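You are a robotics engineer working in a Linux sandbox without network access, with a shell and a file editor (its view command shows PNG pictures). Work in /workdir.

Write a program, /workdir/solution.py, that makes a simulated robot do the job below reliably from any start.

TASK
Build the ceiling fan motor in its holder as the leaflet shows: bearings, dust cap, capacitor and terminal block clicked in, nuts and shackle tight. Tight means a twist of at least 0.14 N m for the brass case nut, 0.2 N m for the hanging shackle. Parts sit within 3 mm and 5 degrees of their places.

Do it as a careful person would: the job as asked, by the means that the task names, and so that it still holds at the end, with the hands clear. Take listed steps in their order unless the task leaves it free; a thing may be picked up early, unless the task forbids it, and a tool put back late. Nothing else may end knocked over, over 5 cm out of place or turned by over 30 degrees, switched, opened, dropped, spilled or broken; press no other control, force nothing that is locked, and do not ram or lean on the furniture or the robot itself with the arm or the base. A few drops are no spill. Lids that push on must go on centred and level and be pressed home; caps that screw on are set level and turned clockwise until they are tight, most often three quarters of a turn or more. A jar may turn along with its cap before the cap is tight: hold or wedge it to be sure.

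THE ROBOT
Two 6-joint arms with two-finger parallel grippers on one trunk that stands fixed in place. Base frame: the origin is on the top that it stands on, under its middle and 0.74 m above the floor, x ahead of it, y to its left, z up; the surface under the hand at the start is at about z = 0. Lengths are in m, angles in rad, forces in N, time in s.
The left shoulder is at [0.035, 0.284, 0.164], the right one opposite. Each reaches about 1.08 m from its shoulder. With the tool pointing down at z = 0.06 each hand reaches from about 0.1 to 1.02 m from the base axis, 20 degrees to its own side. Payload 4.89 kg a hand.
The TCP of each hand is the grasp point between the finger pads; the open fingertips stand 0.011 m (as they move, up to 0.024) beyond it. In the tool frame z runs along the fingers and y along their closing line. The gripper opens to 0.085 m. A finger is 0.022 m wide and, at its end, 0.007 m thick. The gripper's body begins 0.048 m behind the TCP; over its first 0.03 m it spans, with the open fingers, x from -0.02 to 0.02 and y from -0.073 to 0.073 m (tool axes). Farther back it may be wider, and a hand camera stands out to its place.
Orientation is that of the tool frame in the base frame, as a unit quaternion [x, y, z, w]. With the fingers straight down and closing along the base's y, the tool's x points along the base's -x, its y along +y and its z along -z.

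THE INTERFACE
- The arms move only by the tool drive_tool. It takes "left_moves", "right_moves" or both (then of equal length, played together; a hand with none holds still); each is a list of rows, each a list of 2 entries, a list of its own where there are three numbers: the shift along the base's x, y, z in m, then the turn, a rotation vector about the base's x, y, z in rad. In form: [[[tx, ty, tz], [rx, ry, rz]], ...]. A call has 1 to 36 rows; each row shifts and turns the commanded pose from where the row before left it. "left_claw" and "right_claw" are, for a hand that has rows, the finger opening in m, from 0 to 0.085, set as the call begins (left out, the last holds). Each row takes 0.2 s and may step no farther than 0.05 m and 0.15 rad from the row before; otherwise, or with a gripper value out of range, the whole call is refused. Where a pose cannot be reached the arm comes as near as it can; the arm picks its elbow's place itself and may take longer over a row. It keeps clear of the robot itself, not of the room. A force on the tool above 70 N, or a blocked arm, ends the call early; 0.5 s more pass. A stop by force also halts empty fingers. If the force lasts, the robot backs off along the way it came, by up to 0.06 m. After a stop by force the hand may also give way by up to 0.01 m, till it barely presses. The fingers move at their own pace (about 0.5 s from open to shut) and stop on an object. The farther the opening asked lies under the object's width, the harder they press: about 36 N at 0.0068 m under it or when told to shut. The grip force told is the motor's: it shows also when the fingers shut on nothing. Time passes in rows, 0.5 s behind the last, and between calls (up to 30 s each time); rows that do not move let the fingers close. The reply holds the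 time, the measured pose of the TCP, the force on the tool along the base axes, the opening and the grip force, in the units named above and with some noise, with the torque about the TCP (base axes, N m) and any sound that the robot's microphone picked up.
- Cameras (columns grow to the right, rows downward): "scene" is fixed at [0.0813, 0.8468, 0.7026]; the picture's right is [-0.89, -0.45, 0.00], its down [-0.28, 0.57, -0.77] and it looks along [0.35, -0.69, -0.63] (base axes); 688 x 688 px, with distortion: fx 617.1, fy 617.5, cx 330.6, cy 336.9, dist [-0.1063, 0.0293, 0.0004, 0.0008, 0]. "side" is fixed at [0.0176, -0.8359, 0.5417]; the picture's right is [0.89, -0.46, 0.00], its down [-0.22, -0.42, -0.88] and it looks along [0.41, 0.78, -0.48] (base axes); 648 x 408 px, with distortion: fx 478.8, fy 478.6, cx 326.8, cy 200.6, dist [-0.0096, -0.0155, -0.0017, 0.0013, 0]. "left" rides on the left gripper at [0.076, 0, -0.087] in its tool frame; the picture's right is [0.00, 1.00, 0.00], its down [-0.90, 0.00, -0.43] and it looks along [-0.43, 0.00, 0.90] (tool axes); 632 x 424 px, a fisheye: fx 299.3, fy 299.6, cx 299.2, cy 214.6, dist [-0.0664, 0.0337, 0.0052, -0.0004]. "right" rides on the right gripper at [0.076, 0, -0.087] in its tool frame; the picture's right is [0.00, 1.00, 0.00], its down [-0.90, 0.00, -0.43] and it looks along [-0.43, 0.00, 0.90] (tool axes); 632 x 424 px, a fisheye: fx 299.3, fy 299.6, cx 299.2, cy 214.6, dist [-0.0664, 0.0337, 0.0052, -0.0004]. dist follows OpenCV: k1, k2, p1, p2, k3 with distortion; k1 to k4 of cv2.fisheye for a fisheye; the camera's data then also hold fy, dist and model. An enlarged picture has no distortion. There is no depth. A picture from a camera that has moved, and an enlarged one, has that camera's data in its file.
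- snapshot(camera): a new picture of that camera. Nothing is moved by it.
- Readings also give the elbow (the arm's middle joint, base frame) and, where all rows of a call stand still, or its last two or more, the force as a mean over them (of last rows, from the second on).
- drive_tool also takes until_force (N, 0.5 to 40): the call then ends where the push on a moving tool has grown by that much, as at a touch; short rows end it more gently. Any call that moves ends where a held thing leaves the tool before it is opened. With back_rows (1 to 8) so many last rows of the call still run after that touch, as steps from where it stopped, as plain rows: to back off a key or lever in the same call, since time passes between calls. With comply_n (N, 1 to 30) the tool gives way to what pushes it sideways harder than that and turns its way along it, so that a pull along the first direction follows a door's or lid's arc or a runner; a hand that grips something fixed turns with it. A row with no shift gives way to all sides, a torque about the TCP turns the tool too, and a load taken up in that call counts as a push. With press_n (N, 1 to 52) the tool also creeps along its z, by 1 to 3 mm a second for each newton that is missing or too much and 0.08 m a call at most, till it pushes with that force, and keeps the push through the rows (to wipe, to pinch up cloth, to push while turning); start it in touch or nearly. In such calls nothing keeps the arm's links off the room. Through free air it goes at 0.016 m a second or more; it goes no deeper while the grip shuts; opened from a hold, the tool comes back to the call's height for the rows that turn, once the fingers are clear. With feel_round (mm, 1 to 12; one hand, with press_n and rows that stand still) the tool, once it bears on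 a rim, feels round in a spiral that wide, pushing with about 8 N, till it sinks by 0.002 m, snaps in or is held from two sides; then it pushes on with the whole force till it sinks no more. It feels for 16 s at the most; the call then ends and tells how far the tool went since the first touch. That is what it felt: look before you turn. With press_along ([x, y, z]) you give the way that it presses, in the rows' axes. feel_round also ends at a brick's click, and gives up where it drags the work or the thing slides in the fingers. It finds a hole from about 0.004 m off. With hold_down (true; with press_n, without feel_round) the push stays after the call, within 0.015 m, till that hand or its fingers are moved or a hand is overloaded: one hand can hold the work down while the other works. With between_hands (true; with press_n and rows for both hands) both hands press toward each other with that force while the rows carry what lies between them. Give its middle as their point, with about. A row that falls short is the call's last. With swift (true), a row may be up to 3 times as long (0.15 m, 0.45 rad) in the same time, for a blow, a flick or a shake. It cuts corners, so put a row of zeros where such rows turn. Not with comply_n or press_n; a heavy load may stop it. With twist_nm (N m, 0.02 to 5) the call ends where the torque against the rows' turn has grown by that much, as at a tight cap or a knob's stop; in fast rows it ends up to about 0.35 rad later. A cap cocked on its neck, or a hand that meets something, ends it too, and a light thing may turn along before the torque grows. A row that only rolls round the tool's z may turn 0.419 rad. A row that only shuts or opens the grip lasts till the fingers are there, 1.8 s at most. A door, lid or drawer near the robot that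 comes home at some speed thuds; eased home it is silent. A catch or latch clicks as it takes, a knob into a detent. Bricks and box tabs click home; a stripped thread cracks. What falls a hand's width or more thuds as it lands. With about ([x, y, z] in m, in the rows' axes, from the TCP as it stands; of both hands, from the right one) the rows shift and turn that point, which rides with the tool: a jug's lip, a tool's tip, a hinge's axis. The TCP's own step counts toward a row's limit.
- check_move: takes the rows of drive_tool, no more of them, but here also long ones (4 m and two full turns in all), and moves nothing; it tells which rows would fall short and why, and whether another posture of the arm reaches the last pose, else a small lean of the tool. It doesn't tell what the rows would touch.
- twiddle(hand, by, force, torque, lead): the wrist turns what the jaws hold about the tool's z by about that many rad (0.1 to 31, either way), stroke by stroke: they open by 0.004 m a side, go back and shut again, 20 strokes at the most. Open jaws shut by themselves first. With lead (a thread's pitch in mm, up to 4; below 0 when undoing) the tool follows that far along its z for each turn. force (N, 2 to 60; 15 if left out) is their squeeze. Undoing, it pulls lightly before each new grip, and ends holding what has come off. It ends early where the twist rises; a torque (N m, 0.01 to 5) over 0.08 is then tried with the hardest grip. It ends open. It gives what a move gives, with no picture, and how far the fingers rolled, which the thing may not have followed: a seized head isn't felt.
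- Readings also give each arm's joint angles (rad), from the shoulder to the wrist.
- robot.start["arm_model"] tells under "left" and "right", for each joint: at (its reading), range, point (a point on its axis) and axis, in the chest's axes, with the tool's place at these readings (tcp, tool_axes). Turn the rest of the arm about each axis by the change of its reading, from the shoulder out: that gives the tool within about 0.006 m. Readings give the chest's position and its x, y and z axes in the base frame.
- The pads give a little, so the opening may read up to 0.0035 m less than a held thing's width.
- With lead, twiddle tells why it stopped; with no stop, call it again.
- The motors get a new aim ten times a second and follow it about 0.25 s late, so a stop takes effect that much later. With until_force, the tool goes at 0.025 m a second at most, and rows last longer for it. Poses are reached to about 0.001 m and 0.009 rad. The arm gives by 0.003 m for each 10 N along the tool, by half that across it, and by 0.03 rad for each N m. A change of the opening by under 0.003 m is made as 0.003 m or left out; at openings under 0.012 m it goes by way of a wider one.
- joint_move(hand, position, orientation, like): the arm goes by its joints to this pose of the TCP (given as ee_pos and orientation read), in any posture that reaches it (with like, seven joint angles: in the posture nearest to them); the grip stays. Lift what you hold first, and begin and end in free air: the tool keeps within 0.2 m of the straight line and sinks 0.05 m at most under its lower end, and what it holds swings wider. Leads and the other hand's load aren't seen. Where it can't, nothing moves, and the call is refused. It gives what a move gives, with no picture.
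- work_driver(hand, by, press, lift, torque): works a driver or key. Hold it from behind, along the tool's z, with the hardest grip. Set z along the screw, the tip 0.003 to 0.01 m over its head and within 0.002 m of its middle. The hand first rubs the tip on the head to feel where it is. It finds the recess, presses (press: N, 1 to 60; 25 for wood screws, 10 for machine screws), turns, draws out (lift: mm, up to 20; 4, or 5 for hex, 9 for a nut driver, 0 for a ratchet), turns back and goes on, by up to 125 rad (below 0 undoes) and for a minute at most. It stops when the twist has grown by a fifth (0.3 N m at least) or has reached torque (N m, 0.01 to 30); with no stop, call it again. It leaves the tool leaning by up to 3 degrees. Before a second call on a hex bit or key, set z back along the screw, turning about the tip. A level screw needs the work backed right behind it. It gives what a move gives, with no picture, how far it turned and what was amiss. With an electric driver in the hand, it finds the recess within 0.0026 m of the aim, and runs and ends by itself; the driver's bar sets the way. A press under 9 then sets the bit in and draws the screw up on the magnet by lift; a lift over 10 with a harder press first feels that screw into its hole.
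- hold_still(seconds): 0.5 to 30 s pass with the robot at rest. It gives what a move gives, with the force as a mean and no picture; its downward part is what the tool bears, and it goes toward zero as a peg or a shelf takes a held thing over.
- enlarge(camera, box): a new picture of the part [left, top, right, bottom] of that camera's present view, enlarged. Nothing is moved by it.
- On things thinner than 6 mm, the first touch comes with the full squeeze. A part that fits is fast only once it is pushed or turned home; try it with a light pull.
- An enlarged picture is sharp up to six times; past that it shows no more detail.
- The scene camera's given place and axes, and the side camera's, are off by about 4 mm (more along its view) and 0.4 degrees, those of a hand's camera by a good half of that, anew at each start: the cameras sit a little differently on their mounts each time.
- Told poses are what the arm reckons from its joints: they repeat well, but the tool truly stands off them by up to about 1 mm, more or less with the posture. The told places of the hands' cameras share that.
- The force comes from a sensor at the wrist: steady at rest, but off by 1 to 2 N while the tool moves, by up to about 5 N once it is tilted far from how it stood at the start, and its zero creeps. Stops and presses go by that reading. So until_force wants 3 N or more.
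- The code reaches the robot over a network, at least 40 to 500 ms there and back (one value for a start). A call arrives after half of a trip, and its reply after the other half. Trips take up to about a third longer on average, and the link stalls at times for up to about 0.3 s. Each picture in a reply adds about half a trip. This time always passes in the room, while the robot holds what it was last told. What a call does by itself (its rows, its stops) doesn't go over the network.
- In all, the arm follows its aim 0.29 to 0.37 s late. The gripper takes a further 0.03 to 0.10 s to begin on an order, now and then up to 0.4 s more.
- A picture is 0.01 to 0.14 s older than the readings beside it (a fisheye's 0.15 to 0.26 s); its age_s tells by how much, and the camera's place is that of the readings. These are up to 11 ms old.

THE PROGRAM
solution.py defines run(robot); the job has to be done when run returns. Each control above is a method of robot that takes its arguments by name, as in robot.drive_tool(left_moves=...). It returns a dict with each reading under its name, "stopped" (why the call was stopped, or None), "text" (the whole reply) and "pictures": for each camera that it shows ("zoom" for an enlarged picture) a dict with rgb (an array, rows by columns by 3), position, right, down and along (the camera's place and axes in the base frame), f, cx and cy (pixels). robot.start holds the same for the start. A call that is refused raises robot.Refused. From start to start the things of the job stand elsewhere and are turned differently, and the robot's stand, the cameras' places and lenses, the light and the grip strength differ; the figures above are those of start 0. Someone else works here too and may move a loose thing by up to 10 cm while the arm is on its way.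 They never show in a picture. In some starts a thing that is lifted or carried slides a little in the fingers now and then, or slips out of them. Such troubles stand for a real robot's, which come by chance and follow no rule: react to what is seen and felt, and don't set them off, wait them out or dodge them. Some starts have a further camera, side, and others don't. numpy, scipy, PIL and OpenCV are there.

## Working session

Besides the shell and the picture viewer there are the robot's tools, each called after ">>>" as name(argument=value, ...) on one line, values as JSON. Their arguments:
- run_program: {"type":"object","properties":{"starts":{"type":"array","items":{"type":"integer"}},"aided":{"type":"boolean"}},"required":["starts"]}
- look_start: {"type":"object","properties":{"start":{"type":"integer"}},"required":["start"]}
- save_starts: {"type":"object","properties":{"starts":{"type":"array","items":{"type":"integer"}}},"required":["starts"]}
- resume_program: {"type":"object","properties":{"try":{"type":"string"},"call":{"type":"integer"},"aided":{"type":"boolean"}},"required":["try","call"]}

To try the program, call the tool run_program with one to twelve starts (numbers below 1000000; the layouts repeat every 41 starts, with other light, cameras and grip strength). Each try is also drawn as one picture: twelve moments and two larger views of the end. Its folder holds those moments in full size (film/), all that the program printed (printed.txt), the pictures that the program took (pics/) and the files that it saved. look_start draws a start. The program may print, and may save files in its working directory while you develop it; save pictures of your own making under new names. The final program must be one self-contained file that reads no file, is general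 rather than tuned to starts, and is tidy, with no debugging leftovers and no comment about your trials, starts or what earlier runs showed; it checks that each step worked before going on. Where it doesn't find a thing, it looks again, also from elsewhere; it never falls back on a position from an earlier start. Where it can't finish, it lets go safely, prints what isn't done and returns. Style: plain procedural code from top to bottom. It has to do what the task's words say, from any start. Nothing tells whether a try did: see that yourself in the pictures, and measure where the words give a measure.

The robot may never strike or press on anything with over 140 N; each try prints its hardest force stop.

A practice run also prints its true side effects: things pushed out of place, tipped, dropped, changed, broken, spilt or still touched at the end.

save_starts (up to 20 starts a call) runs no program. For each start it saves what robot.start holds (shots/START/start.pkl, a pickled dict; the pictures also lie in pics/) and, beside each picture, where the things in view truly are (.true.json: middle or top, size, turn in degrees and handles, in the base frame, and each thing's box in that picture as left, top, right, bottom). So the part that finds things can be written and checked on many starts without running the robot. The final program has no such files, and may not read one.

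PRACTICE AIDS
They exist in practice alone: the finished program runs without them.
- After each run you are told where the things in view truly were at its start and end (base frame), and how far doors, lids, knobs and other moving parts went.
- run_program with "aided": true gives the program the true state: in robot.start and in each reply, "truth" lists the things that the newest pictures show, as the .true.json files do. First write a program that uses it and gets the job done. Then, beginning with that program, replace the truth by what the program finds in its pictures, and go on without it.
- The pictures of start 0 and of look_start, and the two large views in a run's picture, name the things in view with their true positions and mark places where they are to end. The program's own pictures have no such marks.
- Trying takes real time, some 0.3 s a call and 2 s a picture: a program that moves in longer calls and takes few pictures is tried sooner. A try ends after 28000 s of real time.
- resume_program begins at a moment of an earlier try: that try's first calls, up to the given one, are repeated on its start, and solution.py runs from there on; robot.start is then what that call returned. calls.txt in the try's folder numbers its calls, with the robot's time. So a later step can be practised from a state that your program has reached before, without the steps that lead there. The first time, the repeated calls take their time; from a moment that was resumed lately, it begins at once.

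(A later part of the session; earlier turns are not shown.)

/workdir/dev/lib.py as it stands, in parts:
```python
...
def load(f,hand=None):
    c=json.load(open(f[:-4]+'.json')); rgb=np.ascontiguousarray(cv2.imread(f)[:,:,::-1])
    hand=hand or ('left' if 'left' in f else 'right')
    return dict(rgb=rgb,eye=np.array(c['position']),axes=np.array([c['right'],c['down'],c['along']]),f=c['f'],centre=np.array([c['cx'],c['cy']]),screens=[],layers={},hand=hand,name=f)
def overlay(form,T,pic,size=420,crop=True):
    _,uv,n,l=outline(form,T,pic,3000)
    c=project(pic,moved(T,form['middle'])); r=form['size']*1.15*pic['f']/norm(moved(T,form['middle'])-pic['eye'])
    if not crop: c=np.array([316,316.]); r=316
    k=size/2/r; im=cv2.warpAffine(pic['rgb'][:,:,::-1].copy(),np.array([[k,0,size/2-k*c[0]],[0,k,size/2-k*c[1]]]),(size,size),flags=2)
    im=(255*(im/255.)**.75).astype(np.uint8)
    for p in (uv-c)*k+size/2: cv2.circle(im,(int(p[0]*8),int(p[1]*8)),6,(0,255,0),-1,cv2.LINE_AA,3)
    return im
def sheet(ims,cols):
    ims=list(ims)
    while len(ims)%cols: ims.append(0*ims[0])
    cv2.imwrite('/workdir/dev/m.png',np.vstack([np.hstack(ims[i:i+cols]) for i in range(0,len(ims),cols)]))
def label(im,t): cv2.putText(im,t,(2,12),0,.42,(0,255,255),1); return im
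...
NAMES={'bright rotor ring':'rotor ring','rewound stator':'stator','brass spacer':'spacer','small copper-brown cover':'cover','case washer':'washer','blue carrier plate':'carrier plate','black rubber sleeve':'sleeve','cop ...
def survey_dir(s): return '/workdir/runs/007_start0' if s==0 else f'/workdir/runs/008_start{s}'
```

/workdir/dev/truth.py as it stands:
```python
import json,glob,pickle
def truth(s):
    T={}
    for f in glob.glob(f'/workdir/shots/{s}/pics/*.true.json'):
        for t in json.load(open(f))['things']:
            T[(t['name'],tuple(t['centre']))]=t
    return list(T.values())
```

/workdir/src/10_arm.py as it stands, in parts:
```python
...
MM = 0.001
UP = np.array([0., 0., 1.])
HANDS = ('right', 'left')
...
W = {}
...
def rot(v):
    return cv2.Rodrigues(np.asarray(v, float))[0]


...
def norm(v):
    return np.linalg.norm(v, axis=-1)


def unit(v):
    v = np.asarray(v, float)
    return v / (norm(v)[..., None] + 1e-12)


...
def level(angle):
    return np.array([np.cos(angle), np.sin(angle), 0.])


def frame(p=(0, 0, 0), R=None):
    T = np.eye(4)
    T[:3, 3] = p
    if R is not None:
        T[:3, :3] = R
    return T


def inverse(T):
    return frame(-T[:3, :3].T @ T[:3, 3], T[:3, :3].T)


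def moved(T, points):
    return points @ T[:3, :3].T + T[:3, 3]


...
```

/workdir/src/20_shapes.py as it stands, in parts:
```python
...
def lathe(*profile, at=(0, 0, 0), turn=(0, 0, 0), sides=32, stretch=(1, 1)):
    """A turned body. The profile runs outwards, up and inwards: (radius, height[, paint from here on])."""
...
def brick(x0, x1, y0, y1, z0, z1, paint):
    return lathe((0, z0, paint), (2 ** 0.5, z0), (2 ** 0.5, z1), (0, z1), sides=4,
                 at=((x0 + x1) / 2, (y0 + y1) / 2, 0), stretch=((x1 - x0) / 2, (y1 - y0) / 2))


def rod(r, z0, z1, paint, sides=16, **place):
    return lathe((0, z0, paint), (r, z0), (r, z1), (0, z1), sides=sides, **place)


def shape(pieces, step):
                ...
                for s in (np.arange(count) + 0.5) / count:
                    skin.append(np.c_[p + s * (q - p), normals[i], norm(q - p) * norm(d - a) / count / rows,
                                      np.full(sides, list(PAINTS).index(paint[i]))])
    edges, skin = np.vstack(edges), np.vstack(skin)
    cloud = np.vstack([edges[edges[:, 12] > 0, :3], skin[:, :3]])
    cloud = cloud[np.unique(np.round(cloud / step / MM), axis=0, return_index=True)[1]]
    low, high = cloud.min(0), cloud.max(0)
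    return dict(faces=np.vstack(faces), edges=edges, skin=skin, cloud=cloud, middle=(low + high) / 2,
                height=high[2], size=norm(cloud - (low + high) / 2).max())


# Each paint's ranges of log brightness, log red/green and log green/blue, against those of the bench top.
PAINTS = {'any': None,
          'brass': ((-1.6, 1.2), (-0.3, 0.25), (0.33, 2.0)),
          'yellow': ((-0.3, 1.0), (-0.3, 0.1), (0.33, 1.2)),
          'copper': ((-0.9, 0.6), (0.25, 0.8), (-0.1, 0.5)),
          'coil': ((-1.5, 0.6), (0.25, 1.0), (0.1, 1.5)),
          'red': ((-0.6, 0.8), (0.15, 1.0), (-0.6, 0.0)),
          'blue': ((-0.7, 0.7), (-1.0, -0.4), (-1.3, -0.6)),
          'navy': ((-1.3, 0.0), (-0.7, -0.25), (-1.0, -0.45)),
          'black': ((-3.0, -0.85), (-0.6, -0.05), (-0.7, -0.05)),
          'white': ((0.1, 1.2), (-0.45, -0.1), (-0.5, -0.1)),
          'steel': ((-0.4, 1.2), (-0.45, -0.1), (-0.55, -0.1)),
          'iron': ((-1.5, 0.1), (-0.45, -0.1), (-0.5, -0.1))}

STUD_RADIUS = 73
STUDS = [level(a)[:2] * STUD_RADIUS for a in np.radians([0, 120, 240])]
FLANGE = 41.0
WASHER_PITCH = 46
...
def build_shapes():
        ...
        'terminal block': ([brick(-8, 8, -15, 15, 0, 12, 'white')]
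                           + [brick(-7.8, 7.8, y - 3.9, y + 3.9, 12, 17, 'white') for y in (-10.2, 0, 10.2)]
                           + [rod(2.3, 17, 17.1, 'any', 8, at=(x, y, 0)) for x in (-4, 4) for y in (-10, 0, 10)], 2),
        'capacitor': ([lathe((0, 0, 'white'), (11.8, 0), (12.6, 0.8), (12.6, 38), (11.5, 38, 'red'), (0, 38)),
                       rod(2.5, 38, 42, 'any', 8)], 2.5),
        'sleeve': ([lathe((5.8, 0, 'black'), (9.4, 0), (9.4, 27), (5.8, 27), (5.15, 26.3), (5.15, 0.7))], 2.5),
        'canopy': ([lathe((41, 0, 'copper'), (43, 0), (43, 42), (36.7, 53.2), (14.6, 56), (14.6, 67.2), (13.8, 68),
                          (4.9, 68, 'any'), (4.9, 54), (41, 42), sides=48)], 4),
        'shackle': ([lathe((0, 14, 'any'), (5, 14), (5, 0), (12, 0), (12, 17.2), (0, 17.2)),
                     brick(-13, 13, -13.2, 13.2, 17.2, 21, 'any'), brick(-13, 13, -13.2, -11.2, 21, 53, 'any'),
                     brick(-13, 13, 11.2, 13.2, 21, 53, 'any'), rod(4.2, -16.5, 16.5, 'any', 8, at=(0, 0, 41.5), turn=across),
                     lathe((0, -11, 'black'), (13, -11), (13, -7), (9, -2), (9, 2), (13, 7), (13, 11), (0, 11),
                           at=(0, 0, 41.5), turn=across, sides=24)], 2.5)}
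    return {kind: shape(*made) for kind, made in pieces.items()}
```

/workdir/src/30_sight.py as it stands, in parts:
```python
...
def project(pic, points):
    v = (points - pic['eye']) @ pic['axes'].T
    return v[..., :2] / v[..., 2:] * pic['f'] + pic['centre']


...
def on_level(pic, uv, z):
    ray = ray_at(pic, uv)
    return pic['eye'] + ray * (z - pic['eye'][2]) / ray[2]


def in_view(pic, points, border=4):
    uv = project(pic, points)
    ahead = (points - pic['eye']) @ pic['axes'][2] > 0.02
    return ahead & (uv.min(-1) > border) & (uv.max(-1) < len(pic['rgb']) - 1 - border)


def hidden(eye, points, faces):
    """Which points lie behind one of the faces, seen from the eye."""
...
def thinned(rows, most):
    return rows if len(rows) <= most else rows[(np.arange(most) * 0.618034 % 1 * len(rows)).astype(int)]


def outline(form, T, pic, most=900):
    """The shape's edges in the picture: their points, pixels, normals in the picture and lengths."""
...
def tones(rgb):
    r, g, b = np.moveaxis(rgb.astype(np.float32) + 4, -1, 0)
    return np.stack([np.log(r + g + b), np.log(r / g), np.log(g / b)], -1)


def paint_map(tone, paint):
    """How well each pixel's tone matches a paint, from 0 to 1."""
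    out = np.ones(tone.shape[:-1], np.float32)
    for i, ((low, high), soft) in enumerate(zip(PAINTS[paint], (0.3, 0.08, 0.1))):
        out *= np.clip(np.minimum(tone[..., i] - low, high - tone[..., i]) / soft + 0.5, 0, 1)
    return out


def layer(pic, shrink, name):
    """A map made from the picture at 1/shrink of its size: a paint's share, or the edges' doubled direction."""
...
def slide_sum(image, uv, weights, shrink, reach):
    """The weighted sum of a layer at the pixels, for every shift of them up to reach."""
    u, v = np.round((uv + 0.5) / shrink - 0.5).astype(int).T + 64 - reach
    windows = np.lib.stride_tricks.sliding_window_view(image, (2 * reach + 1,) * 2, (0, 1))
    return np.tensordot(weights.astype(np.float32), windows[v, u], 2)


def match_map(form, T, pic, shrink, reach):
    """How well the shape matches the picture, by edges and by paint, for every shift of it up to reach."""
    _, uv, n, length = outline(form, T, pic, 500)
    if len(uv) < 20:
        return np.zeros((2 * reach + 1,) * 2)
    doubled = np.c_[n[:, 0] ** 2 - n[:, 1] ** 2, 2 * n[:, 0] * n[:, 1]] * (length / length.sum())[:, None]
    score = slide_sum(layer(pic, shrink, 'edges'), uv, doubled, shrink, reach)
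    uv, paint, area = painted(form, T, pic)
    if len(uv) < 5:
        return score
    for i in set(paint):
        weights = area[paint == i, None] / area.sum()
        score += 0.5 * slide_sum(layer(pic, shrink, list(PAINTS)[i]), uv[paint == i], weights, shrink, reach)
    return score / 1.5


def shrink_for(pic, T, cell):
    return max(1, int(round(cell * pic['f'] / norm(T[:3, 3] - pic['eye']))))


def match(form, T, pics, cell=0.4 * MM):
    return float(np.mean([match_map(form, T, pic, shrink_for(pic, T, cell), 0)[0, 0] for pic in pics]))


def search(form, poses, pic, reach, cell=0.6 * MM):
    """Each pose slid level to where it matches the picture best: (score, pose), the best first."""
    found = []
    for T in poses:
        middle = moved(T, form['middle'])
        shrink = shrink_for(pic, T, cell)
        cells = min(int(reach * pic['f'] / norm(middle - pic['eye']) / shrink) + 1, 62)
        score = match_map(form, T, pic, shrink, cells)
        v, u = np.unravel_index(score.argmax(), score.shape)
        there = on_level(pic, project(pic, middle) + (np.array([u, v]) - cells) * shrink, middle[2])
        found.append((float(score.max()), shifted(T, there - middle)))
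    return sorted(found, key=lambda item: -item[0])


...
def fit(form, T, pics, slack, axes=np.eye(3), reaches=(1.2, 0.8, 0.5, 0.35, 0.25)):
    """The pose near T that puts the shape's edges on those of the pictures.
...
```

View /workdir/dev/m.png

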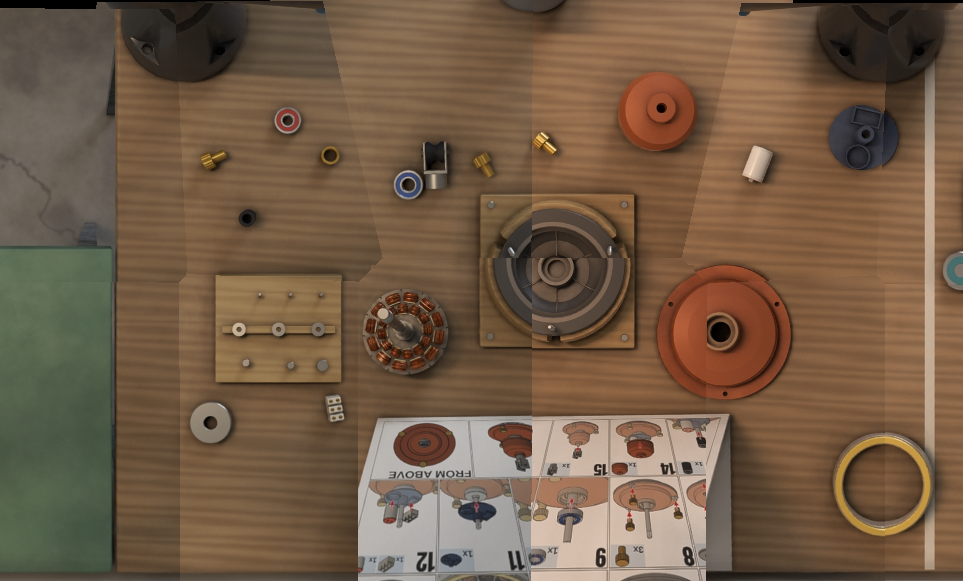

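```bash
cd /workdir; python3 - <<'E'
import re
s=open('src/20_shapes.py').read()
a=s.index("PAINTS = {"); b=s.index("STUD_RADIUS")
s=s[:a]+"""PAINTS = {'any': None,
          'brass': ((-1.6, 1.2), (-0.3, 0.25), (0.22, 2.0)),
          'yellow': ((-0.2, 1.0), (-0.25, 0.1), (0.2, 1.2)),
          'copper': ((-1.0, 0.6), (0.18, 0.8), (-0.1, 0.5)),
          'coil': ((-1.5, 0.6), (0.2, 1.0), (0.1, 1.5)),
          'red': ((-0.6, 0.8), (0.12, 1.0), (-0.6, -0.02)),
          'blue': ((-0.7, 0.7), (-1.0, -0.3), (-1.3, -0.55)),
          'navy': ((-1.3, 0.1), (-0.6, -0.17), (-0.9, -0.33)),
          'black': ((-3.5, -0.65), (-0.5, 0.03), (-0.6, -0.03)),
          'white': ((0.0, 1.2), (-0.45, -0.09), (-0.5, -0.1)),
          'steel': ((-0.4, 1.2), (-0.45, -0.09), (-0.55, -0.1)),
          'iron': ((-1.5, 0.2), (-0.45, -0.09), (-0.55, -0.1)),
          'grey': ((-3.5, 1.2), (-0.45, -0.07), (-0.55, -0.08)),
          'wood': ((-1.0, 0.6), (-0.09, 0.1), (-0.11, 0.17))}

"""+s[b:]
a=s.index("        'shackle': (["); b=s.index("    return {kind: shape")
s=s[:a]+"""        'shackle': ([lathe((0, 14, 'any'), (5, 14), (5, 0, 'grey'), (12, 0), (12, 17.2), (0, 17.2)),
                     brick(-13, 13, -13.2, 13.2, 17.2, 21, 'grey'), brick(-13, 13, -13.2, -11.2, 21, 53, 'grey'),
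                     brick(-13, 13, 11.2, 13.2, 21, 53, 'grey'),
                     rod(4.2, -16.5, 16.5, 'any', 8, at=(0, 0, 41.5), turn=across),
                     lathe((0, -11, 'black'), (13, -11), (13, -7), (9, -2), (9, 2), (13, 7), (13, 11), (0, 11),
                           at=(0, 0, 41.5), turn=across, sides=24)], 2.5)}
"""+s[b:]
open('src/20_shapes.py','w').write(s)
E
cat > src/35_find.py <<'E'


# ---------------------------------------------------------------- finding the things on the bench

UPRIGHT, ON_SIDE, ON_FLANK, ON_HEAD = (0, 0, 0), (0, np.pi / 2, 0), (np.pi / 2, 0, 0), (np.pi, 0, 0)

# Of each kind, in the order of the search: how many there are, the paint that gives it away, that paint's spread
# and height in mm, and the ways it can lie, each with the turn in degrees after which it looks the same.
KINDS = {'case': (1, 'iron', 35, 35, [(UPRIGHT, 0)]),
         'cover': (1, 'copper', 35, 15, [(UPRIGHT, 120)]),
         'canopy': (1, 'copper', 20, 45, [(UPRIGHT, 0)]),
         'stator': (1, 'coil', 25, 33, [(UPRIGHT, 0)]),
         'rotor ring': (1, 'yellow', 50, 20, [(UPRIGHT, 0)]),
         'carrier plate': (1, 'navy', 20, 5, [(UPRIGHT, 360)]),
         'tray': (1, 'steel', 30, 22, [(UPRIGHT, 360)]),
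         'blue bearing': (1, 'blue', 12, 11, [(UPRIGHT, 0)]),
         'red bearing': (1, 'red', 11, 10, [(UPRIGHT, 0)]),
         'dust cap': (1, 'steel', 15, 12, [(UPRIGHT, 0)]),
         'capacitor': (1, 'white', 10, 18, [(UPRIGHT, 0), (ON_SIDE, 360)]),
         'shackle': (1, 'grey', 12, 18, [(UPRIGHT, 180), (ON_SIDE, 360), (ON_FLANK, 360)]),
         'terminal block': (1, 'white', 8, 14, [(UPRIGHT, 180), (ON_SIDE, 360), (ON_FLANK, 360), (ON_HEAD, 180)]),
         'sleeve': (1, 'black', 7, 15, [(UPRIGHT, 0), (ON_SIDE, 180)]),
         'nut': (3, 'brass', 7, 14, [(UPRIGHT, 0), (ON_SIDE, 360), (ON_HEAD, 0)]),
         'spacer': (1, 'brass', 7, 12, [(UPRIGHT, 0), (ON_SIDE, 180)]),
         'washer': (3, 'steel', 5, 12, [(UPRIGHT, 0)])}


def form_of(thing):
    return W['shapes'][thing['kind']]


def middle_of(thing):
    return moved(thing['T'], form_of(thing)['middle'])


def cloud_of(thing):
    return moved(thing['T'], form_of(thing)['cloud'])


def resting(kind, R, spot):
    """The pose in which a part with these axes has its middle over the spot and its lowest point at its height."""
    form = W['shapes'][kind]
    middle = R @ form['middle']
    return frame(np.asarray(spot) - [middle[0], middle[1], (form['cloud'] @ R[2]).min()], R)


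def rest_axes(kind, step=15):
    return [rot([0, 0, np.radians(yaw)]) @ rot(way) for way, period in KINDS[kind][4] for yaw in range(0, period or 1, step)]


def supports(spot, things):
    """The heights at which something over this spot could rest: on the bench or on one of the things."""
    heights = {0.}
    for thing in things:
        cloud = cloud_of(thing)
        under = cloud[norm(cloud[:, :2] - spot[:2]) < 0.007, 2]
        if len(under) and thing['kind'] in ('tray', 'holder', 'dust cap', 'red bearing', 'blue bearing'):
            heights.add(round(under.max(), 3))
    return sorted(heights)


def furniture():
    """Corner points of the robot's feet and trunk and, once the holder is known, of the leaflet."""
    ring = np.array([level(a) for a in np.arange(12) * np.pi / 6])
    solids = [np.vstack([ring * r + (x, y, 0), ring * r + (x, y, 0.2)])
              for x, y, r in ((0.06, -0.42, 0.078), (0.06, 0.42, 0.078), (0.01, 0, 0.06))]
    if 'case' in W:
        solids.append(np.array([(x, y, z) for x, z in ((0.165, 0), (0.33, 0.265), (0.36, 0)) for y in (-0.215, 0.215)])
                      + W['case']['T'][:3, 3] * [1, 1, 0])
    return solids


def cover_up(mask, pic, points, shrink):
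    """Clears from the mask what the points' hull hides."""
    ahead = (points - pic['eye']) @ pic['axes'][2] > 0.02
    if ahead.sum() > 2:
        cv2.fillConvexPoly(mask, cv2.convexHull((project(pic, points[ahead]) / shrink).astype(np.int32)), 0)


def open_view(pic, things):
    """At a quarter of the picture's size: where it shows something other than furniture, the hand or a large thing."""
    mask = np.ones((len(pic['rgb']) // 4,) * 2, np.uint8)
    for solid in furniture() + [faces.reshape(-1, 3) for faces in pic['screens']]:
        cover_up(mask, pic, solid, 4)
    for thing in things:
        if form_of(thing)['size'] > 0.04 and thing['kind'] not in ('tray', 'holder'):
            solid = np.ones_like(mask)
            for face in (project(pic, moved(thing['T'], form_of(thing)['faces'])) / 4).astype(np.int32):
                cv2.fillConvexPoly(solid, face, 0)
            mask *= cv2.erode(solid, np.ones((3, 3)))
    return mask


def likely_spots(kind, pics, masks):
    """Places where the kind's paint gathers, the most likely first."""
    _, paint, spread, height, _ = KINDS[kind]
    peaks = []
    for pic, mask in zip(pics, masks):
        sigma = spread * MM * pic['f'] / pic['eye'][2] / 4
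        cue = cv2.GaussianBlur(layer(pic, 4, paint)[64:-64, 64:-64, 0] * mask, (0, 0), sigma, borderType=cv2.BORDER_CONSTANT)
        for v, u in np.argwhere((cue == maximum_filter(cue, int(2 * sigma) + 3)) & (cue > 0.02)):
            spot = on_level(pic, np.array([u, v]) * 4 + 1.5, height * MM)
            if 0.03 < spot[0] < (W['case']['T'][0, 3] + 0.34 if 'case' in W else 0.5) and abs(spot[1] + 0.07) < 0.62:
                peaks.append((cue[v, u], spot))
    spots = []
    for _, spot in sorted(peaks, key=lambda peak: -peak[0]):
        if all(norm(spot - other) > max(0.012, spread * MM) for other in spots):
            spots.append(spot)
    return spots


def best_views(pics, masks, spot, radius):
    """The pictures that show the spot and its surroundings, the most direct first."""
    points = spot + radius * np.array([(0, 0, 0), (1, 0, 0), (-1, 0, 0), (0, 1, 0), (0, -1, 0)])
    rated = []
    for pic, mask in zip(pics, masks):
        u, v = (project(pic, points[in_view(pic, points)]) / 4).astype(int).T
        if mask[v, u].any():
            rated.append((norm((pic['eye'] - spot)[:2]) + 0.1 * (5 - mask[v, u].sum()) + 0.1 * (5 - len(u)), pic))
    return [pic for _, pic in sorted(rated, key=lambda item: item[0])]
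E
cat > dev/t4.py <<'E'
exec(open('/workdir/dev/lib.py').read())
def survey_pics(s):
    pics=[load(f) for f in sorted(glob.glob(survey_dir(s)+'/s_*.png'))]
    for h in HANDS:
        t=np.vstack([tones(p['rgb'][::4,::4]).reshape(-1,3) for p in pics if p['hand']==h]); W['bench'][h]=np.median(t[(t[:,1]>.1)&(t[:,2]>.1)],0)
    return pics
if __name__=='__main__':
  for s in range(13):
    pics=survey_pics(s); W.pop('case',None); tr=truth(s)
    masks=[open_view(p,[]) for p in pics]
    sp=likely_spots('case',pics,masks); W['case']=dict(kind='case',T=frame(sp[0]*[1,1,0]))
    things=[W['case']]+[dict(kind=NAMES[t['name']],T=frame(np.array(t['centre'])*[1,1,0])) for t in tr if NAMES.get(t['name']) in('cover','canopy','stator','rotor ring','carrier plate')]
    m1=[open_view(p,things[:1]) for p in pics]; m2=[open_view(p,things) for p in pics]
    out=[]
    for k in KINDS:
        ts=[np.array(t['centre']) for t in tr if NAMES.get(t['name'])==k]
        if not ts: continue
        sp=likely_spots(k,pics,m1 if SH[k]['size']>.04 else m2)
        d=np.array([[norm((a-t)[:2]) for a in sp] for t in ts])
        out.append(k[:6]+':'+','.join(f'{r.argmin()}/{r.min()*1000:.0f}' for r in d))
    print(s,W['case']['T'][:2,3].round(3),' '.join(out))
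E
time python3 dev/t4.py
```

```text
0 [ 0.134 -0.651] cover:1/35 canopy:3/14 stator:5/23 rotor :0/597 carrie:0/1 blue b:0/3 red be:0/2 dust c:40/116 sleeve:14/1 nut:2/5,0/3,1/5 spacer:3/2 washer:105/6,123/4,156/4
1 [ 0.127 -0.652] cover:2/37 canopy:4/4 stator:6/24 rotor :0/47 carrie:0/6 blue b:0/6 red be:0/4 dust c:28/102 sleeve:28/156 nut:0/211,0/140,1/8 spacer:0/3 washer:84/4,99/7,62/6
2 [ 0.13  -0.653] cover:3/26 canopy:5/8 stator:10/17 rotor :2/567 carrie:0/4 blue b:0/2 red be:0/140 dust c:3/4 sleeve:3/103 nut:1/2,0/6,3/3 spacer:2/3 washer:66/3,116/2,86/2
3 [ 0.132 -0.655] cover:0/33 canopy:3/1 stator:7/23 rotor :0/639 carrie:0/2 blue b:0/9 red be:0/2 dust c:4/5 sleeve:2/121 nut:1/5,0/7,2/265 spacer:2/1 washer:117/1,85/1,93/2
4 [ 0.113 -0.672] cover:2/27 canopy:2/3 stator:7/26 rotor :0/643 carrie:0/1 blue b:0/4 red be:0/6 dust c:1/2 sleeve:8/6 nut:1/193,0/4,0/267 spacer:1/2 washer:97/3,48/4,44/3
5 [ 0.133 -0.689] cover:1/34 canopy:3/8 stator:6/18 rotor :1/394 carrie:0/3 blue b:0/9 red be:0/2 dust c:2/11 sleeve:13/142 nut:2/7,1/3,3/224 spacer:3/204 washer:64/4,45/5,45/42
6 [ 0.114 -0.688] cover:2/31 canopy:2/11 stator:7/23 rotor :0/38 carrie:0/1 blue b:0/4 red be:0/1 dust c:1/5 sleeve:8/3 nut:0/3,1/3,3/4 spacer:8/234 washer:35/2,90/5,90/49Traceback (most recent call last):
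  File "/workdir/dev/t4.py", line 20, in <module>
    out.append(k[:6]+':'+','.join(f'{r.argmin()}/{r.min()*1000:.0f}' for r in d))
                         ~~~~~~~~^^^^^^^^^^^^^^^^^^^^^^^^^^^^^^^^^^^^^^^^^^^^^^^
  File "/workdir/dev/t4.py", line 20, in <genexpr>
    out.append(k[:6]+':'+','.join(f'{r.argmin()}/{r.min()*1000:.0f}' for r in d))
                                     ~~~~~~~~^^
ValueError: attempt to get argmin of an empty sequence

real	0m3.866s
user	0m3.904s
sys	0m0.097s
```

```bash
cd /workdir; cat > dev/t5.py <<'E'
exec(open('/workdir/dev/t4.py').read().split("if __name__")[0])
ims=[]
for s in range(13):
    pics=survey_pics(s); row=[]
    for t in sorted(truth(s),key=lambda t:t['name']):
        k=NAMES.get(t['name'])
        if k not in('sleeve','nut','spacer'): continue
        c=np.array(t['centre']); p=min([p for p in pics if in_view(p,c[None],20)[0]] or pics,key=lambda p:norm((p['eye']-c)[:2]))
        u,v=project(p,c); im=cv2.getRectSubPix(p['rgb'],(64,64),(u,v)); m=paint_map(tones(cv2.GaussianBlur(im,(0,0),1.2))-W['bench'][p['hand']],KINDS[k][1])
        row.append(np.vstack([im[:,:,::-1],np.dstack([m*255]*3).astype(np.uint8)]))
    while len(row)<5: row.append(0*row[0])
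    ims.append(label(np.hstack(row),str(s)))
sheet(ims,4)
E
python3 dev/t5.py
```

```text
(no output)
```

View /workdir/dev/m.png

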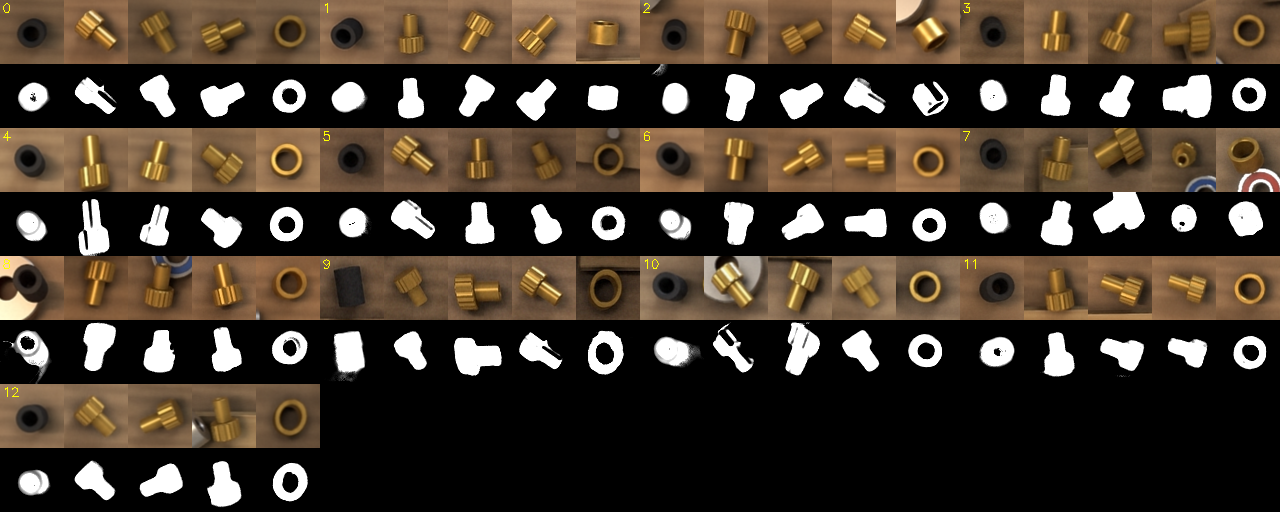

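```bash
cd /workdir; python3 - <<'E'
s=open('src/35_find.py').read()
a=s.index("def open_view"); 
s=s[:a]+'''def open_view(pic, things, small):
    """At a quarter of the picture's size: where it shows something other than furniture, the hand or a large thing."""
    mask = np.ones((len(pic['rgb']) // 4,) * 2, np.uint8)
    if small:
        wide = int(0.035 * pic['f'] / pic['eye'][2] / 4) * 2 + 1
        foreign = (layer(pic, 4, 'wood')[64:-64, 64:-64, 0] < 0.5).astype(np.uint8)
        mask -= cv2.morphologyEx(foreign, cv2.MORPH_OPEN, cv2.getStructuringElement(cv2.MORPH_ELLIPSE, (wide, wide)))
    for solid in furniture() + [faces.reshape(-1, 3) for faces in pic['screens']]:
        cover_up(mask, pic, solid, 4)
    for thing in things:
        if form_of(thing)['size'] > 0.04 and thing['kind'] not in ('tray', 'holder'):
            solid = np.ones_like(mask)
            for face in (project(pic, moved(thing['T'], form_of(thing)['faces'])) / 4).astype(np.int32):
                cv2.fillConvexPoly(solid, face, 0)
            mask *= cv2.erode(solid, np.ones((3, 3)))
    return mask


def within_reach(kind, spot):
    if kind == 'case':
        return 0.2 < spot[0] < 0.55 and abs(spot[1]) < 0.25
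    return 0.03 < spot[0] < W['case']['T'][0, 3] + 0.35 and -0.7 < spot[1] < 0.55


def likely_spots(kind, pics, masks):
    """Places where the kind's paint gathers, the most likely first."""
    _, paint, spread, height, _ = KINDS[kind]
    peaks = []
    for pic, mask in zip(pics, masks):
        sigma = spread * MM * pic['f'] / pic['eye'][2] / 4
        share = layer(pic, 4, paint)[64:-64, 64:-64, 0] * mask
        cue = cv2.GaussianBlur(share, (0, 0), sigma, borderType=cv2.BORDER_CONSTANT)
        if kind == 'washer':
            cue -= 2 * cv2.GaussianBlur(share, (0, 0), 3 * sigma)
        for v, u in np.argwhere((cue == maximum_filter(cue, int(2 * sigma) + 3)) & (cue > 0.03)):
            peaks.append((cue[v, u], on_level(pic, np.array([u, v]) * 4 + 1.5, height * MM)))
    spots = []
    for _, spot in sorted(peaks, key=lambda peak: -peak[0]):
        if within_reach(kind, spot) and all(norm(spot - other) > max(0.012, spread * MM) for other in spots):
            spots.append(spot)
    return spots


def best_view(pics, masks, spot, radius):
    """The picture that shows the spot and its surroundings most fully and directly."""
    points = spot + radius * np.array([(0, 0, 0), (1, 0, 0), (-1, 0, 0), (0, 1, 0), (0, -1, 0)])
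    costs = []
    for pic, mask in zip(pics, masks):
        u, v = (project(pic, points[in_view(pic, points)]) / 4).astype(int).T
        costs.append(norm((pic['eye'] - spot)[:2]) - 0.03 * mask[v, u].sum() - 0.2 * len(u))
    return pics[int(np.argmin(costs))]


def overlap(a, b):
    """The share of the smaller thing's outline, seen from above, that it shares with the other at the same height."""
    small, large = sorted((a, b), key=lambda thing: form_of(thing)['size'])
    points, cloud = cloud_of(small), cloud_of(large)
    if norm(middle_of(a) - middle_of(b)) > form_of(a)['size'] + form_of(b)['size']:
        return 0.
    hull = cv2.convexHull((cloud[:, :2] / MM).astype(np.float32))
    inside = np.array([cv2.pointPolygonTest(hull, tuple(p / MM), False) > 0 for p in thinned(points[:, :2], 60)])
    return inside.mean() * (points[:, 2].min() < min(cloud[:, 2].max(), form_of(large)['height']) - 0.004)


def find(kind, pics, things):
    """Things of this kind in pictures taken from above, other than the given ones: the best match first."""
    form, (count, _, spread, height, _) = W['shapes'][kind], KINDS[kind]
    masks = [open_view(pic, things, form['size'] < 0.04) for pic in pics]
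    found = []
    for spot in likely_spots(kind, pics, masks)[:4 + 2 * count]:
        pic = best_view(pics, masks, spot, 0.8 * form['size'])
        poses = []
        for z in supports(spot, things) if form['size'] < 0.04 else [0.]:
            under = on_level(pic, project(pic, spot), z + height * MM) * [1, 1, 0] + z * UP
            poses += [resting(kind, R, under) for R in rest_axes(kind)]
        for _, T in search(form, poses, pic, 0.003 + 1.5 * spread * MM, max(0.9 * MM, spread * MM / 25))[:3]:
            T = fit(form, T, [pic], (2, 2, 0.3, 0.5, 0.5, 6), reaches=(1.2, 0.8, 0.6))
            found.append(dict(kind=kind, T=T, score=match(form, T, [pic], 0.6 * MM)))
    chosen = []
    for thing in sorted(found, key=lambda thing: -thing['score']):
        if all(overlap(thing, other) < 0.5 for other in chosen + things if other['kind'] not in ('tray', 'holder')):
            chosen.append(thing)
    return chosen
'''
s=s.replace("'case': (1, 'iron', 35, 35","'case': (1, 'iron', 45, 35").replace("'cover': (1, 'copper', 35,","'cover': (1, 'copper', 45,")
s=s.replace("""    return frame(np.asarray(spot) - [middle[0], middle[1], (form['cloud'] @ R[2]).min()], R)""","""    return frame(np.asarray(spot) - [middle[0], middle[1], (form['cloud'] @ R[2]).min() * (R[2, 2] < 0.99)], R)""")
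open('src/35_find.py','w').write(s)
E
cat > dev/t6.py <<'E'
exec(open('/workdir/dev/t4.py').read().split("if __name__")[0])
ims=[]
for s in map(int,sys.argv[1:]):
    pics=survey_pics(s); W.pop('case',None); tr=truth(s); things=[]; out=[]; t0=time.time(); row=[]
    for k in KINDS:
        if k=='tray': continue
        f=find(k,pics,things); n=KINDS[k][0]; things+=f[:n]
        if k=='case': W['case']=f[0]; things.append(dict(kind='holder',T=f[0]['T']))
        ts=[np.array(t['centre']) for t in tr if NAMES.get(t['name'])==k]
        e=[min(norm((middle_of(a)-t)[:2]) for t in ts) for a in f[:n]] if ts else []
        out.append(k[:5]+' '+'/'.join(f"{a['score']*100:.0f}" for a in f[:n])+'>'+''.join(f"{a['score']*100:.0f}" for a in f[n:n+1])+('' if max(e,default=0)<.006 else f' !{max(e)*1000:.0f}'))
        if k in('capacitor','shackle','terminal block','carrier plate') and f:
            c=middle_of(f[0]); p=min([p for p in pics if in_view(p,c[None],20)[0]] or pics,key=lambda p:norm((p['eye']-c)[:2])); row.append(label(overlay(SH[k],f[0]['T'],p,120),str(s)))
    ims+=row
    print(s,f'{time.time()-t0:.0f}s',' | '.join(out),flush=True)
sheet(ims,12)
E
python3 dev/t6.py 0 1 2 3 4 5 6 7 8 9 10 11 12
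```

```text
0 5s case 55>12 | cover 83>18 | canop 80>29 | stato 50> | rotor 79>6 | carri 77>22 | blue  91> | red b 90> | dust  90>51 | capac 90>46 | shack 74>35 | termi 55>51 | sleev 84>50 | nut 70/70/67>60 !136 | space 57>52 !258 | washe 94/93/89>50
1 6s case 68>19 | cover 76>18 | canop 75>31 | stato 53> | rotor 89>9 | carri 79>11 | blue  95> | red b 89>30 | dust  91>54 | capac 90>46 | shack 63>40 | termi 63>42 | sleev 90>56 | nut 72/72/62>62 | space 74>38 | washe 96/95/94>51 !8
2 6s case 53>17 | cover 73>19 | canop 74>29 | stato 37> !8 | rotor 88> | carri 72>10 | blue  93> | red b 95> | dust  84>52 | capac 89>50 | shack 54>40 | termi 48>45 | sleev 87>53 | nut 74/68/67>59 | space 73>38 | washe 96/96/93>51
3 6s case 57>18 | cover 54>19 !8 | canop 62>29 | stato 43> | rotor 87>4 | carri 70>21 | blue  91> | red b 89> | dust  90>52 | capac 79>44 | shack 58>41 | termi 75>40 | sleev 83>52 | nut 81/65/64>64 !113 | space 57>25 !254 | washe 96/95/88>50
4 6s case 70>18 | cover 79>18 | canop 76>30 | stato 37> | rotor 89>8 | carri 73>17 | blue  83> | red b 94> | dust  89>56 | capac 83>56 | shack 43>37 | termi 77>68 | sleev 79>64 | nut 82/64/61>60 !189 | space 58>53 !196 | washe 96/96/91>55 !6
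5 7s case 57>22 | cover 73>18 | canop 71>27 | stato 41> | rotor 88>9 | carri 73>9 | blue  90> | red b 85> | dust  88>55 | capac 89>51 | shack 53>41 | termi 63>59 | sleev 85>50 | nut 77/71/67>67 !836 | space 78>60 !1059 | washe 96/94/90>56
6 8s case 65>23 | cover 81>19 | canop 75>30 | stato 37> | rotor 60>7 | carri 70>18 | blue  84> | red b 88>25 | dust  89>56 | capac 89>61 | shack 65>48 | termi 61>61 | sleev 76>38 | nut 77/74/70>69 !708 | space 59>57 !250 | washe 91/90/84>61 !8
7 7s case 53>20 | cover 76>19 | canop 78>35 | stato 34> | rotor 89>6 | carri 72>18 | blue  89> | red b 90> | dust  88>53 | capac 86>47 | shack 59>40 | termi 55>52 | sleev 87>55 | nut 75/73/64>54 !190 | space 63>61 | washe 97/96/93>53 !10
8 8s case 56>20 | cover 71>18 | canop 64>32 | stato 46> | rotor 87>8 | carri 73>16 | blue  82> | red b 94> | dust  74>58 | capac 86>50 | shack 44>43 | termi 60>59 | sleev 73>64 | nut 77/74/73>71 !641 | space 87>58 | washe 97/94/90>56 !7
9 8s case 64>11 | cover 80>19 | canop 78>33 | stato 39> | rotor 67>5 | carri 72>20 | blue  93> | red b 85> | dust  83>45 | capac 84>47 | shack 65>37 | termi 53>52 | sleev 88>25 | nut 79/69/69>64 !240 | space 54>32 !390 | washe 94/94/91>54
10 7s case 67>16 | cover 76>18 | canop 75>27 | stato 31> | rotor 88>6 | carri 71>20 | blue  91> | red b 91> | dust  70>55 | capac 89>39 | shack 75>34 | termi 50>50 | sleev 82>50 | nut 82/76/74>56 !50 | space 51>48 !52 | washe 96/95/87>65 !7
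11 7s case 50>17 | cover 79>20 | canop 77>29 | stato 43> | rotor 88>7 | carri 71>16 | blue  94> | red b 93>27 | dust  94>53 | capac 84>45 | shack 66>40 | termi 52>41 | sleev 86>47 | nut 80/65/64>64 !44 | space 63>40 !59 | washe 96/95/93>53
12 7s case 56>14 | cover 79>17 | canop 78>32 | stato 46> | rotor 87>7 | carri 71>18 | blue  94> | red b 78> | dust  88>49 | capac 84>47 | shack 54>39 | termi 76>52 | sleev 78>47 | nut 73/66/65>63 !151 | space 91>57 | washe 97/96/94>53
```

View /workdir/dev/m.png

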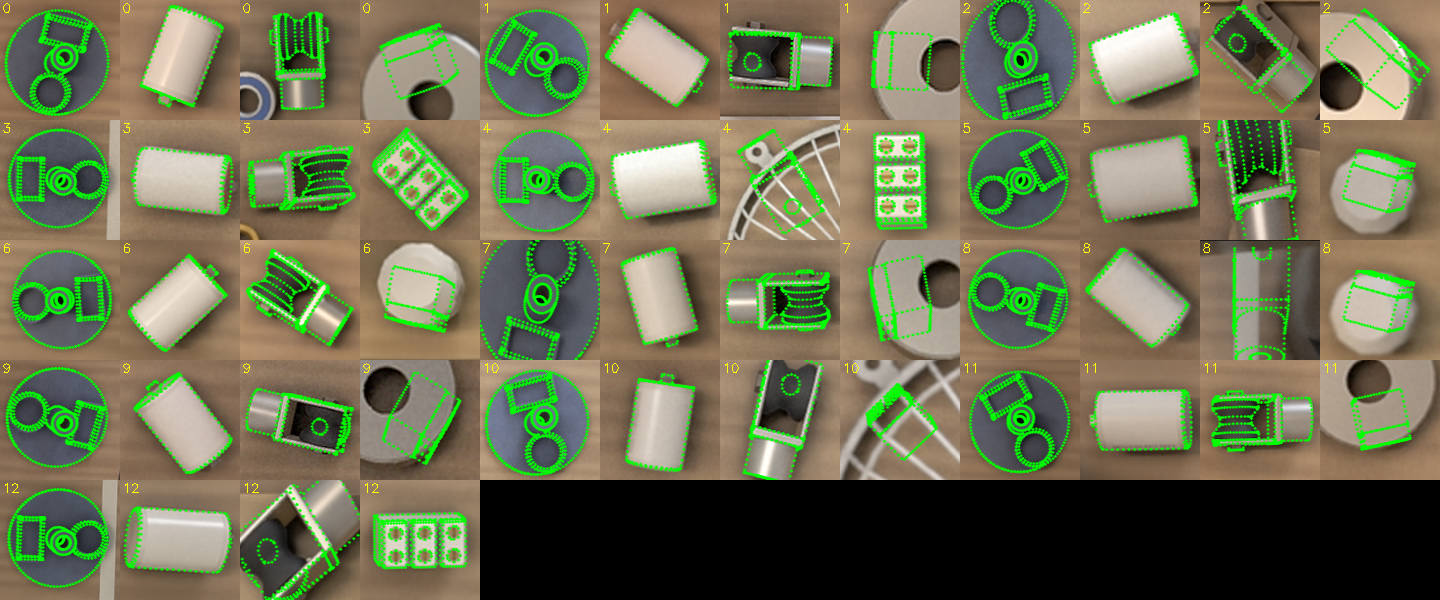

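```bash
cd /workdir; python3 - <<'E'
s=open('src/30_sight.py').read()
a=s.index("def match(form"); b=s.index("def search(")
s=s[:a]+'''def spill(form, T, pic, shrink):
    """How much of the shape's main paint the picture shows just outside its outline."""
    points, uv, n, length = outline(form, T, pic, 150)
    side = np.c_[n, np.zeros(len(n))] @ pic['axes'] * 2.2 * MM
    beside = np.vstack([points + side, points - side])
    behind = moved(inverse(T), beside + unit(beside - pic['eye']) * 2 * form['size'])
    free = in_view(pic, beside) & ~hidden(moved(inverse(T), pic['eye']), behind, form['faces'])
    if free.sum() < 5 or not form['paint']:
        return 0.
    weights = np.tile(length, 2)[free, None]
    return slide_sum(layer(pic, shrink, form['paint']), project(pic, beside[free]), weights / weights.sum(), shrink, 0)[0, 0]


def match(form, T, pics, cell=0.4 * MM):
    scores = [match_map(form, T, pic, shrink_for(pic, T, cell), 0)[0, 0]
              - 0.4 * spill(form, T, pic, shrink_for(pic, T, cell)) for pic in pics]
    return float(np.mean(scores))


'''+s[b:]
s=s.replace("score += 0.5 * slide_sum(layer(pic, shrink, list","score += 0.7 * slide_sum(layer(pic, shrink, list").replace("return score / 1.5","return score / 1.7")
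open('src/30_sight.py','w').write(s)
s=open('src/20_shapes.py').read()
s=s.replace("""                height=high[2], size=norm(cloud - (low + high) / 2).max())""","""                height=high[2], size=norm(cloud - (low + high) / 2).max(),
                paint=list(PAINTS)[np.argmax(np.bincount(skin[:, 7].astype(int), skin[:, 6] * (skin[:, 7] > 0)))])""")
s=s.replace("""'grey': ((-3.5, 1.2), (-0.45, -0.07), (-0.55, -0.08)),""","""'grey': ((-3.5, 1.2), (-0.45, -0.07), (-0.55, -0.08)),
          'metal': ((-0.75, 1.2), (-0.45, -0.05), (-0.55, -0.07)),""")
a=s.index("        'shackle': (["); b=s.index("    return {kind: shape")
s=s[:a]+s[a:b].replace("'grey'","'metal'")+s[b:]
open('src/20_shapes.py','w').write(s)
s=open('src/30_sight.py').read()
s=s.replace("if free.sum() < 5 or not form['paint']:","if free.sum() < 5 or form['paint'] == 'any':")
open('src/30_sight.py','w').write(s)
s=open('src/35_find.py').read()
s=s.replace("""        if kind == 'washer':
            cue -= 2 * cv2.GaussianBlur(share, (0, 0), 3 * sigma)
""","""        if spread < 10:
            cue -= 1.5 * cv2.GaussianBlur(share, (0, 0), 3 * sigma)
""")
a=s.index("def find(kind")
s=s[:a]+'''def guesses(kind, pics, things):
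    """Poses that things of this kind may have in pictures taken from above, each with its score."""
    form, (count, _, spread, height, ways) = W['shapes'][kind], KINDS[kind]
    small = form['size'] < 0.04
    masks = [open_view(pic, things, small) for pic in pics]
    spots = likely_spots(kind, pics, masks)
    spots.sort(key=lambda spot: any(norm((spot - middle_of(thing))[:2]) < 0.6 * form_of(thing)['size'] < 0.02
                                    for thing in things))
    found = []
    for spot in spots[:3 + 4 * small + 2 * count]:
        pic = best_view(pics, masks, spot, 0.8 * form['size'])
        tries = []
        for z in supports(spot, things) if small else [0.]:
            under = on_level(pic, project(pic, spot), z + height * MM) * [1, 1, 0] + z * UP
            for way in ways:
                poses = [resting(kind, R, under) for R in rest_axes(*way)]
                tries += search(form, poses, pic, (3 + 1.5 * spread) * MM, max(0.9, spread / 25) * MM)[:2]
        for _, T in sorted(tries, key=lambda item: -item[0])[:5]:
            T = fit(form, T, [pic], (2, 2, 0.3, 0.5, 0.5, 6), reaches=(1.2, 0.8, 0.6))
            found.append(dict(kind=kind, T=T, score=match(form, T, [pic], 0.6 * MM)))
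    return found


def find(wanted, pics, things):
    """The best matches for the wanted kinds that have room beside each other and the given things."""
    wanted, chosen = list(wanted), []
    for thing in sorted((guess for kind in set(wanted) for guess in guesses(kind, pics, things)), key=lambda t: -t['score']):
        others = [other for other in chosen + things if other['kind'] not in ('tray', 'holder')]
        if thing['kind'] in wanted and thing['score'] > 0.25 and all(overlap(thing, other) < 0.5 for other in others):
            wanted.remove(thing['kind'])
            chosen.append(thing)
    return chosen
'''
a=s.index("def rest_axes"); b=s.index("def supports")
s=s[:a]+'''def rest_axes(way, period):
    return [rot([0, 0, np.radians(yaw)]) @ rot(way) for yaw in range(0, period or 1, 15)]


'''+s[b:]
open('src/35_find.py','w').write(s)
E
cat > dev/t6.py <<'E'
exec(open('/workdir/dev/t4.py').read().split("if __name__")[0])
ims=[]
G=[['case'],['cover'],['canopy'],['stator'],['rotor ring'],['carrier plate'],['blue bearing','red bearing','dust cap']+['washer']*3,['capacitor','shackle','terminal block','sleeve','spacer']+['nut']*3]
for s in map(int,sys.argv[1:]):
    pics=survey_pics(s); W.pop('case',None); tr=truth(s); things=[]; out=[]; t0=time.time()
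    for g in G:
        f=find(g,pics,things); things+=f
        if g==['case']: W['case']=f[0]; things.append(dict(kind='holder',T=f[0]['T']))
    for k in KINDS:
        f=[t for t in things if t['kind']==k]
        ts=[np.array(t['centre']) for t in tr if NAMES.get(t['name'])==k]
        e=[min(norm((middle_of(a)-t)[:2]) for t in ts) for a in f] if ts else []
        out.append(k[:4]+' '+'/'.join(f"{a['score']*100:.0f}" for a in f)+('' if max(e,default=0)<.006 else f' !{max(e)*1000:.0f}'))
        if k in('shackle','terminal block') and f:
            c=middle_of(f[0]); p=min([p for p in pics if in_view(p,c[None],20)[0]] or pics,key=lambda p:norm((p['eye']-c)[:2])); ims.append(label(overlay(SH[k],f[0]['T'],p,120),str(s)))
    print(s,f'{time.time()-t0:.0f}s',' '.join(out),flush=True)
    pickle.dump(things,open(f'/workdir/dev/found{s}.pkl','wb'))
sheet(ims,10)
E
python3 dev/t6.py 0 1 2 3 4 5 6 7 8 9 10 11 12
```

```text
0 7s case 58 cove 85 cano 81 stat 51 roto 80 carr 79 tray  blue 91 red  91 dust 91 capa 90 shac 73 term 74 slee 75 nut 73/70/61 spac 87 wash 94/94/90
1 8s case 70 cove 78 cano 75 stat 55 roto 90 carr 81 tray  blue 96 red  89 dust 92 capa 90 shac 64 term 63 slee 86 nut 76/75/67 spac 76 wash 96/95/95 !8
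2 7s case 56 cove 75 cano 75 stat 39 roto 90 carr 75 tray  blue 93 red  95 dust 81 capa 90 shac 45 term 72 slee 76 nut 76/70/69 spac 71 wash 97/96/94
3 7s case 60 cove 49 cano 50 stat 45 roto 89 carr 72 tray  blue 92 red  90 dust 91 capa 80 shac 58 term 74 slee 76 nut 70/69/68 spac 89 wash 97/96/90
4 7s case 72 cove 82 cano 79 stat 39 roto 91 carr 75 tray  blue 81 red  94 dust 90 capa 85 shac 69 term 76 slee 65 nut 67/64/61 spac 90 wash 96/93/92 !7
5 7s case 60 cove 76 cano 74 stat 43 roto 90 carr 76 tray  blue 89 red  86 dust 89 capa 90 shac 56 term 59 slee 70 nut 79/73/69 !836 spac 86 wash 97/94/91
6 7s case 67 cove 83 cano 78 stat 42 roto 60 carr 73 tray  blue 86 red  89 dust 91 capa 90 shac 36 term 69 slee 65 nut 76/72/72 !707 spac 87 wash 91/86/51 !39
7 7s case 56 cove 79 cano 81 stat 36 roto 90 carr 74 tray  blue 89 red  90 dust 89 capa 88 shac 57 term 75 slee 74 nut 78/75/59 !190 spac 57 !328 wash 97/97/94 !10
8 8s case 56 cove 61 cano 58 stat 48 roto 88 carr 76 tray  blue 82 red  94 dust 74 capa 87 shac 66 term 70 slee 69 nut 77/74/73 !641 spac 84 wash 97/94/91 !7
9 8s case 64 cove 82 cano 81 stat 40 roto 67 carr 75 tray  blue 93 red  86 dust 85 capa 85 shac 62 term 73 slee 88 nut 72/72/66 spac 89 wash 95/95/92
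10 8s case 69 cove 78 cano 78 stat 32 roto 90 carr 74 tray  blue 91 red  92 dust 70 capa 90 shac 73 term 81 slee 70 nut 76/75/55 spac 91 wash 96/93/89 !8
11 8s case 53 cove 64 cano 77 stat 45 roto 89 carr 74 tray  blue 94 red  93 dust 95 capa 85 shac 63 term 37 slee 86 nut 66/64/57 spac 91 wash 97/94/41 !148
12 7s case 59 cove 76 cano 80 stat 50 roto 88 carr 73 tray  blue 94 red  80 dust 90 capa 85 shac 43 term 67 slee 63 nut 71/69/66 !151 spac 89 wash 97/96/95
```

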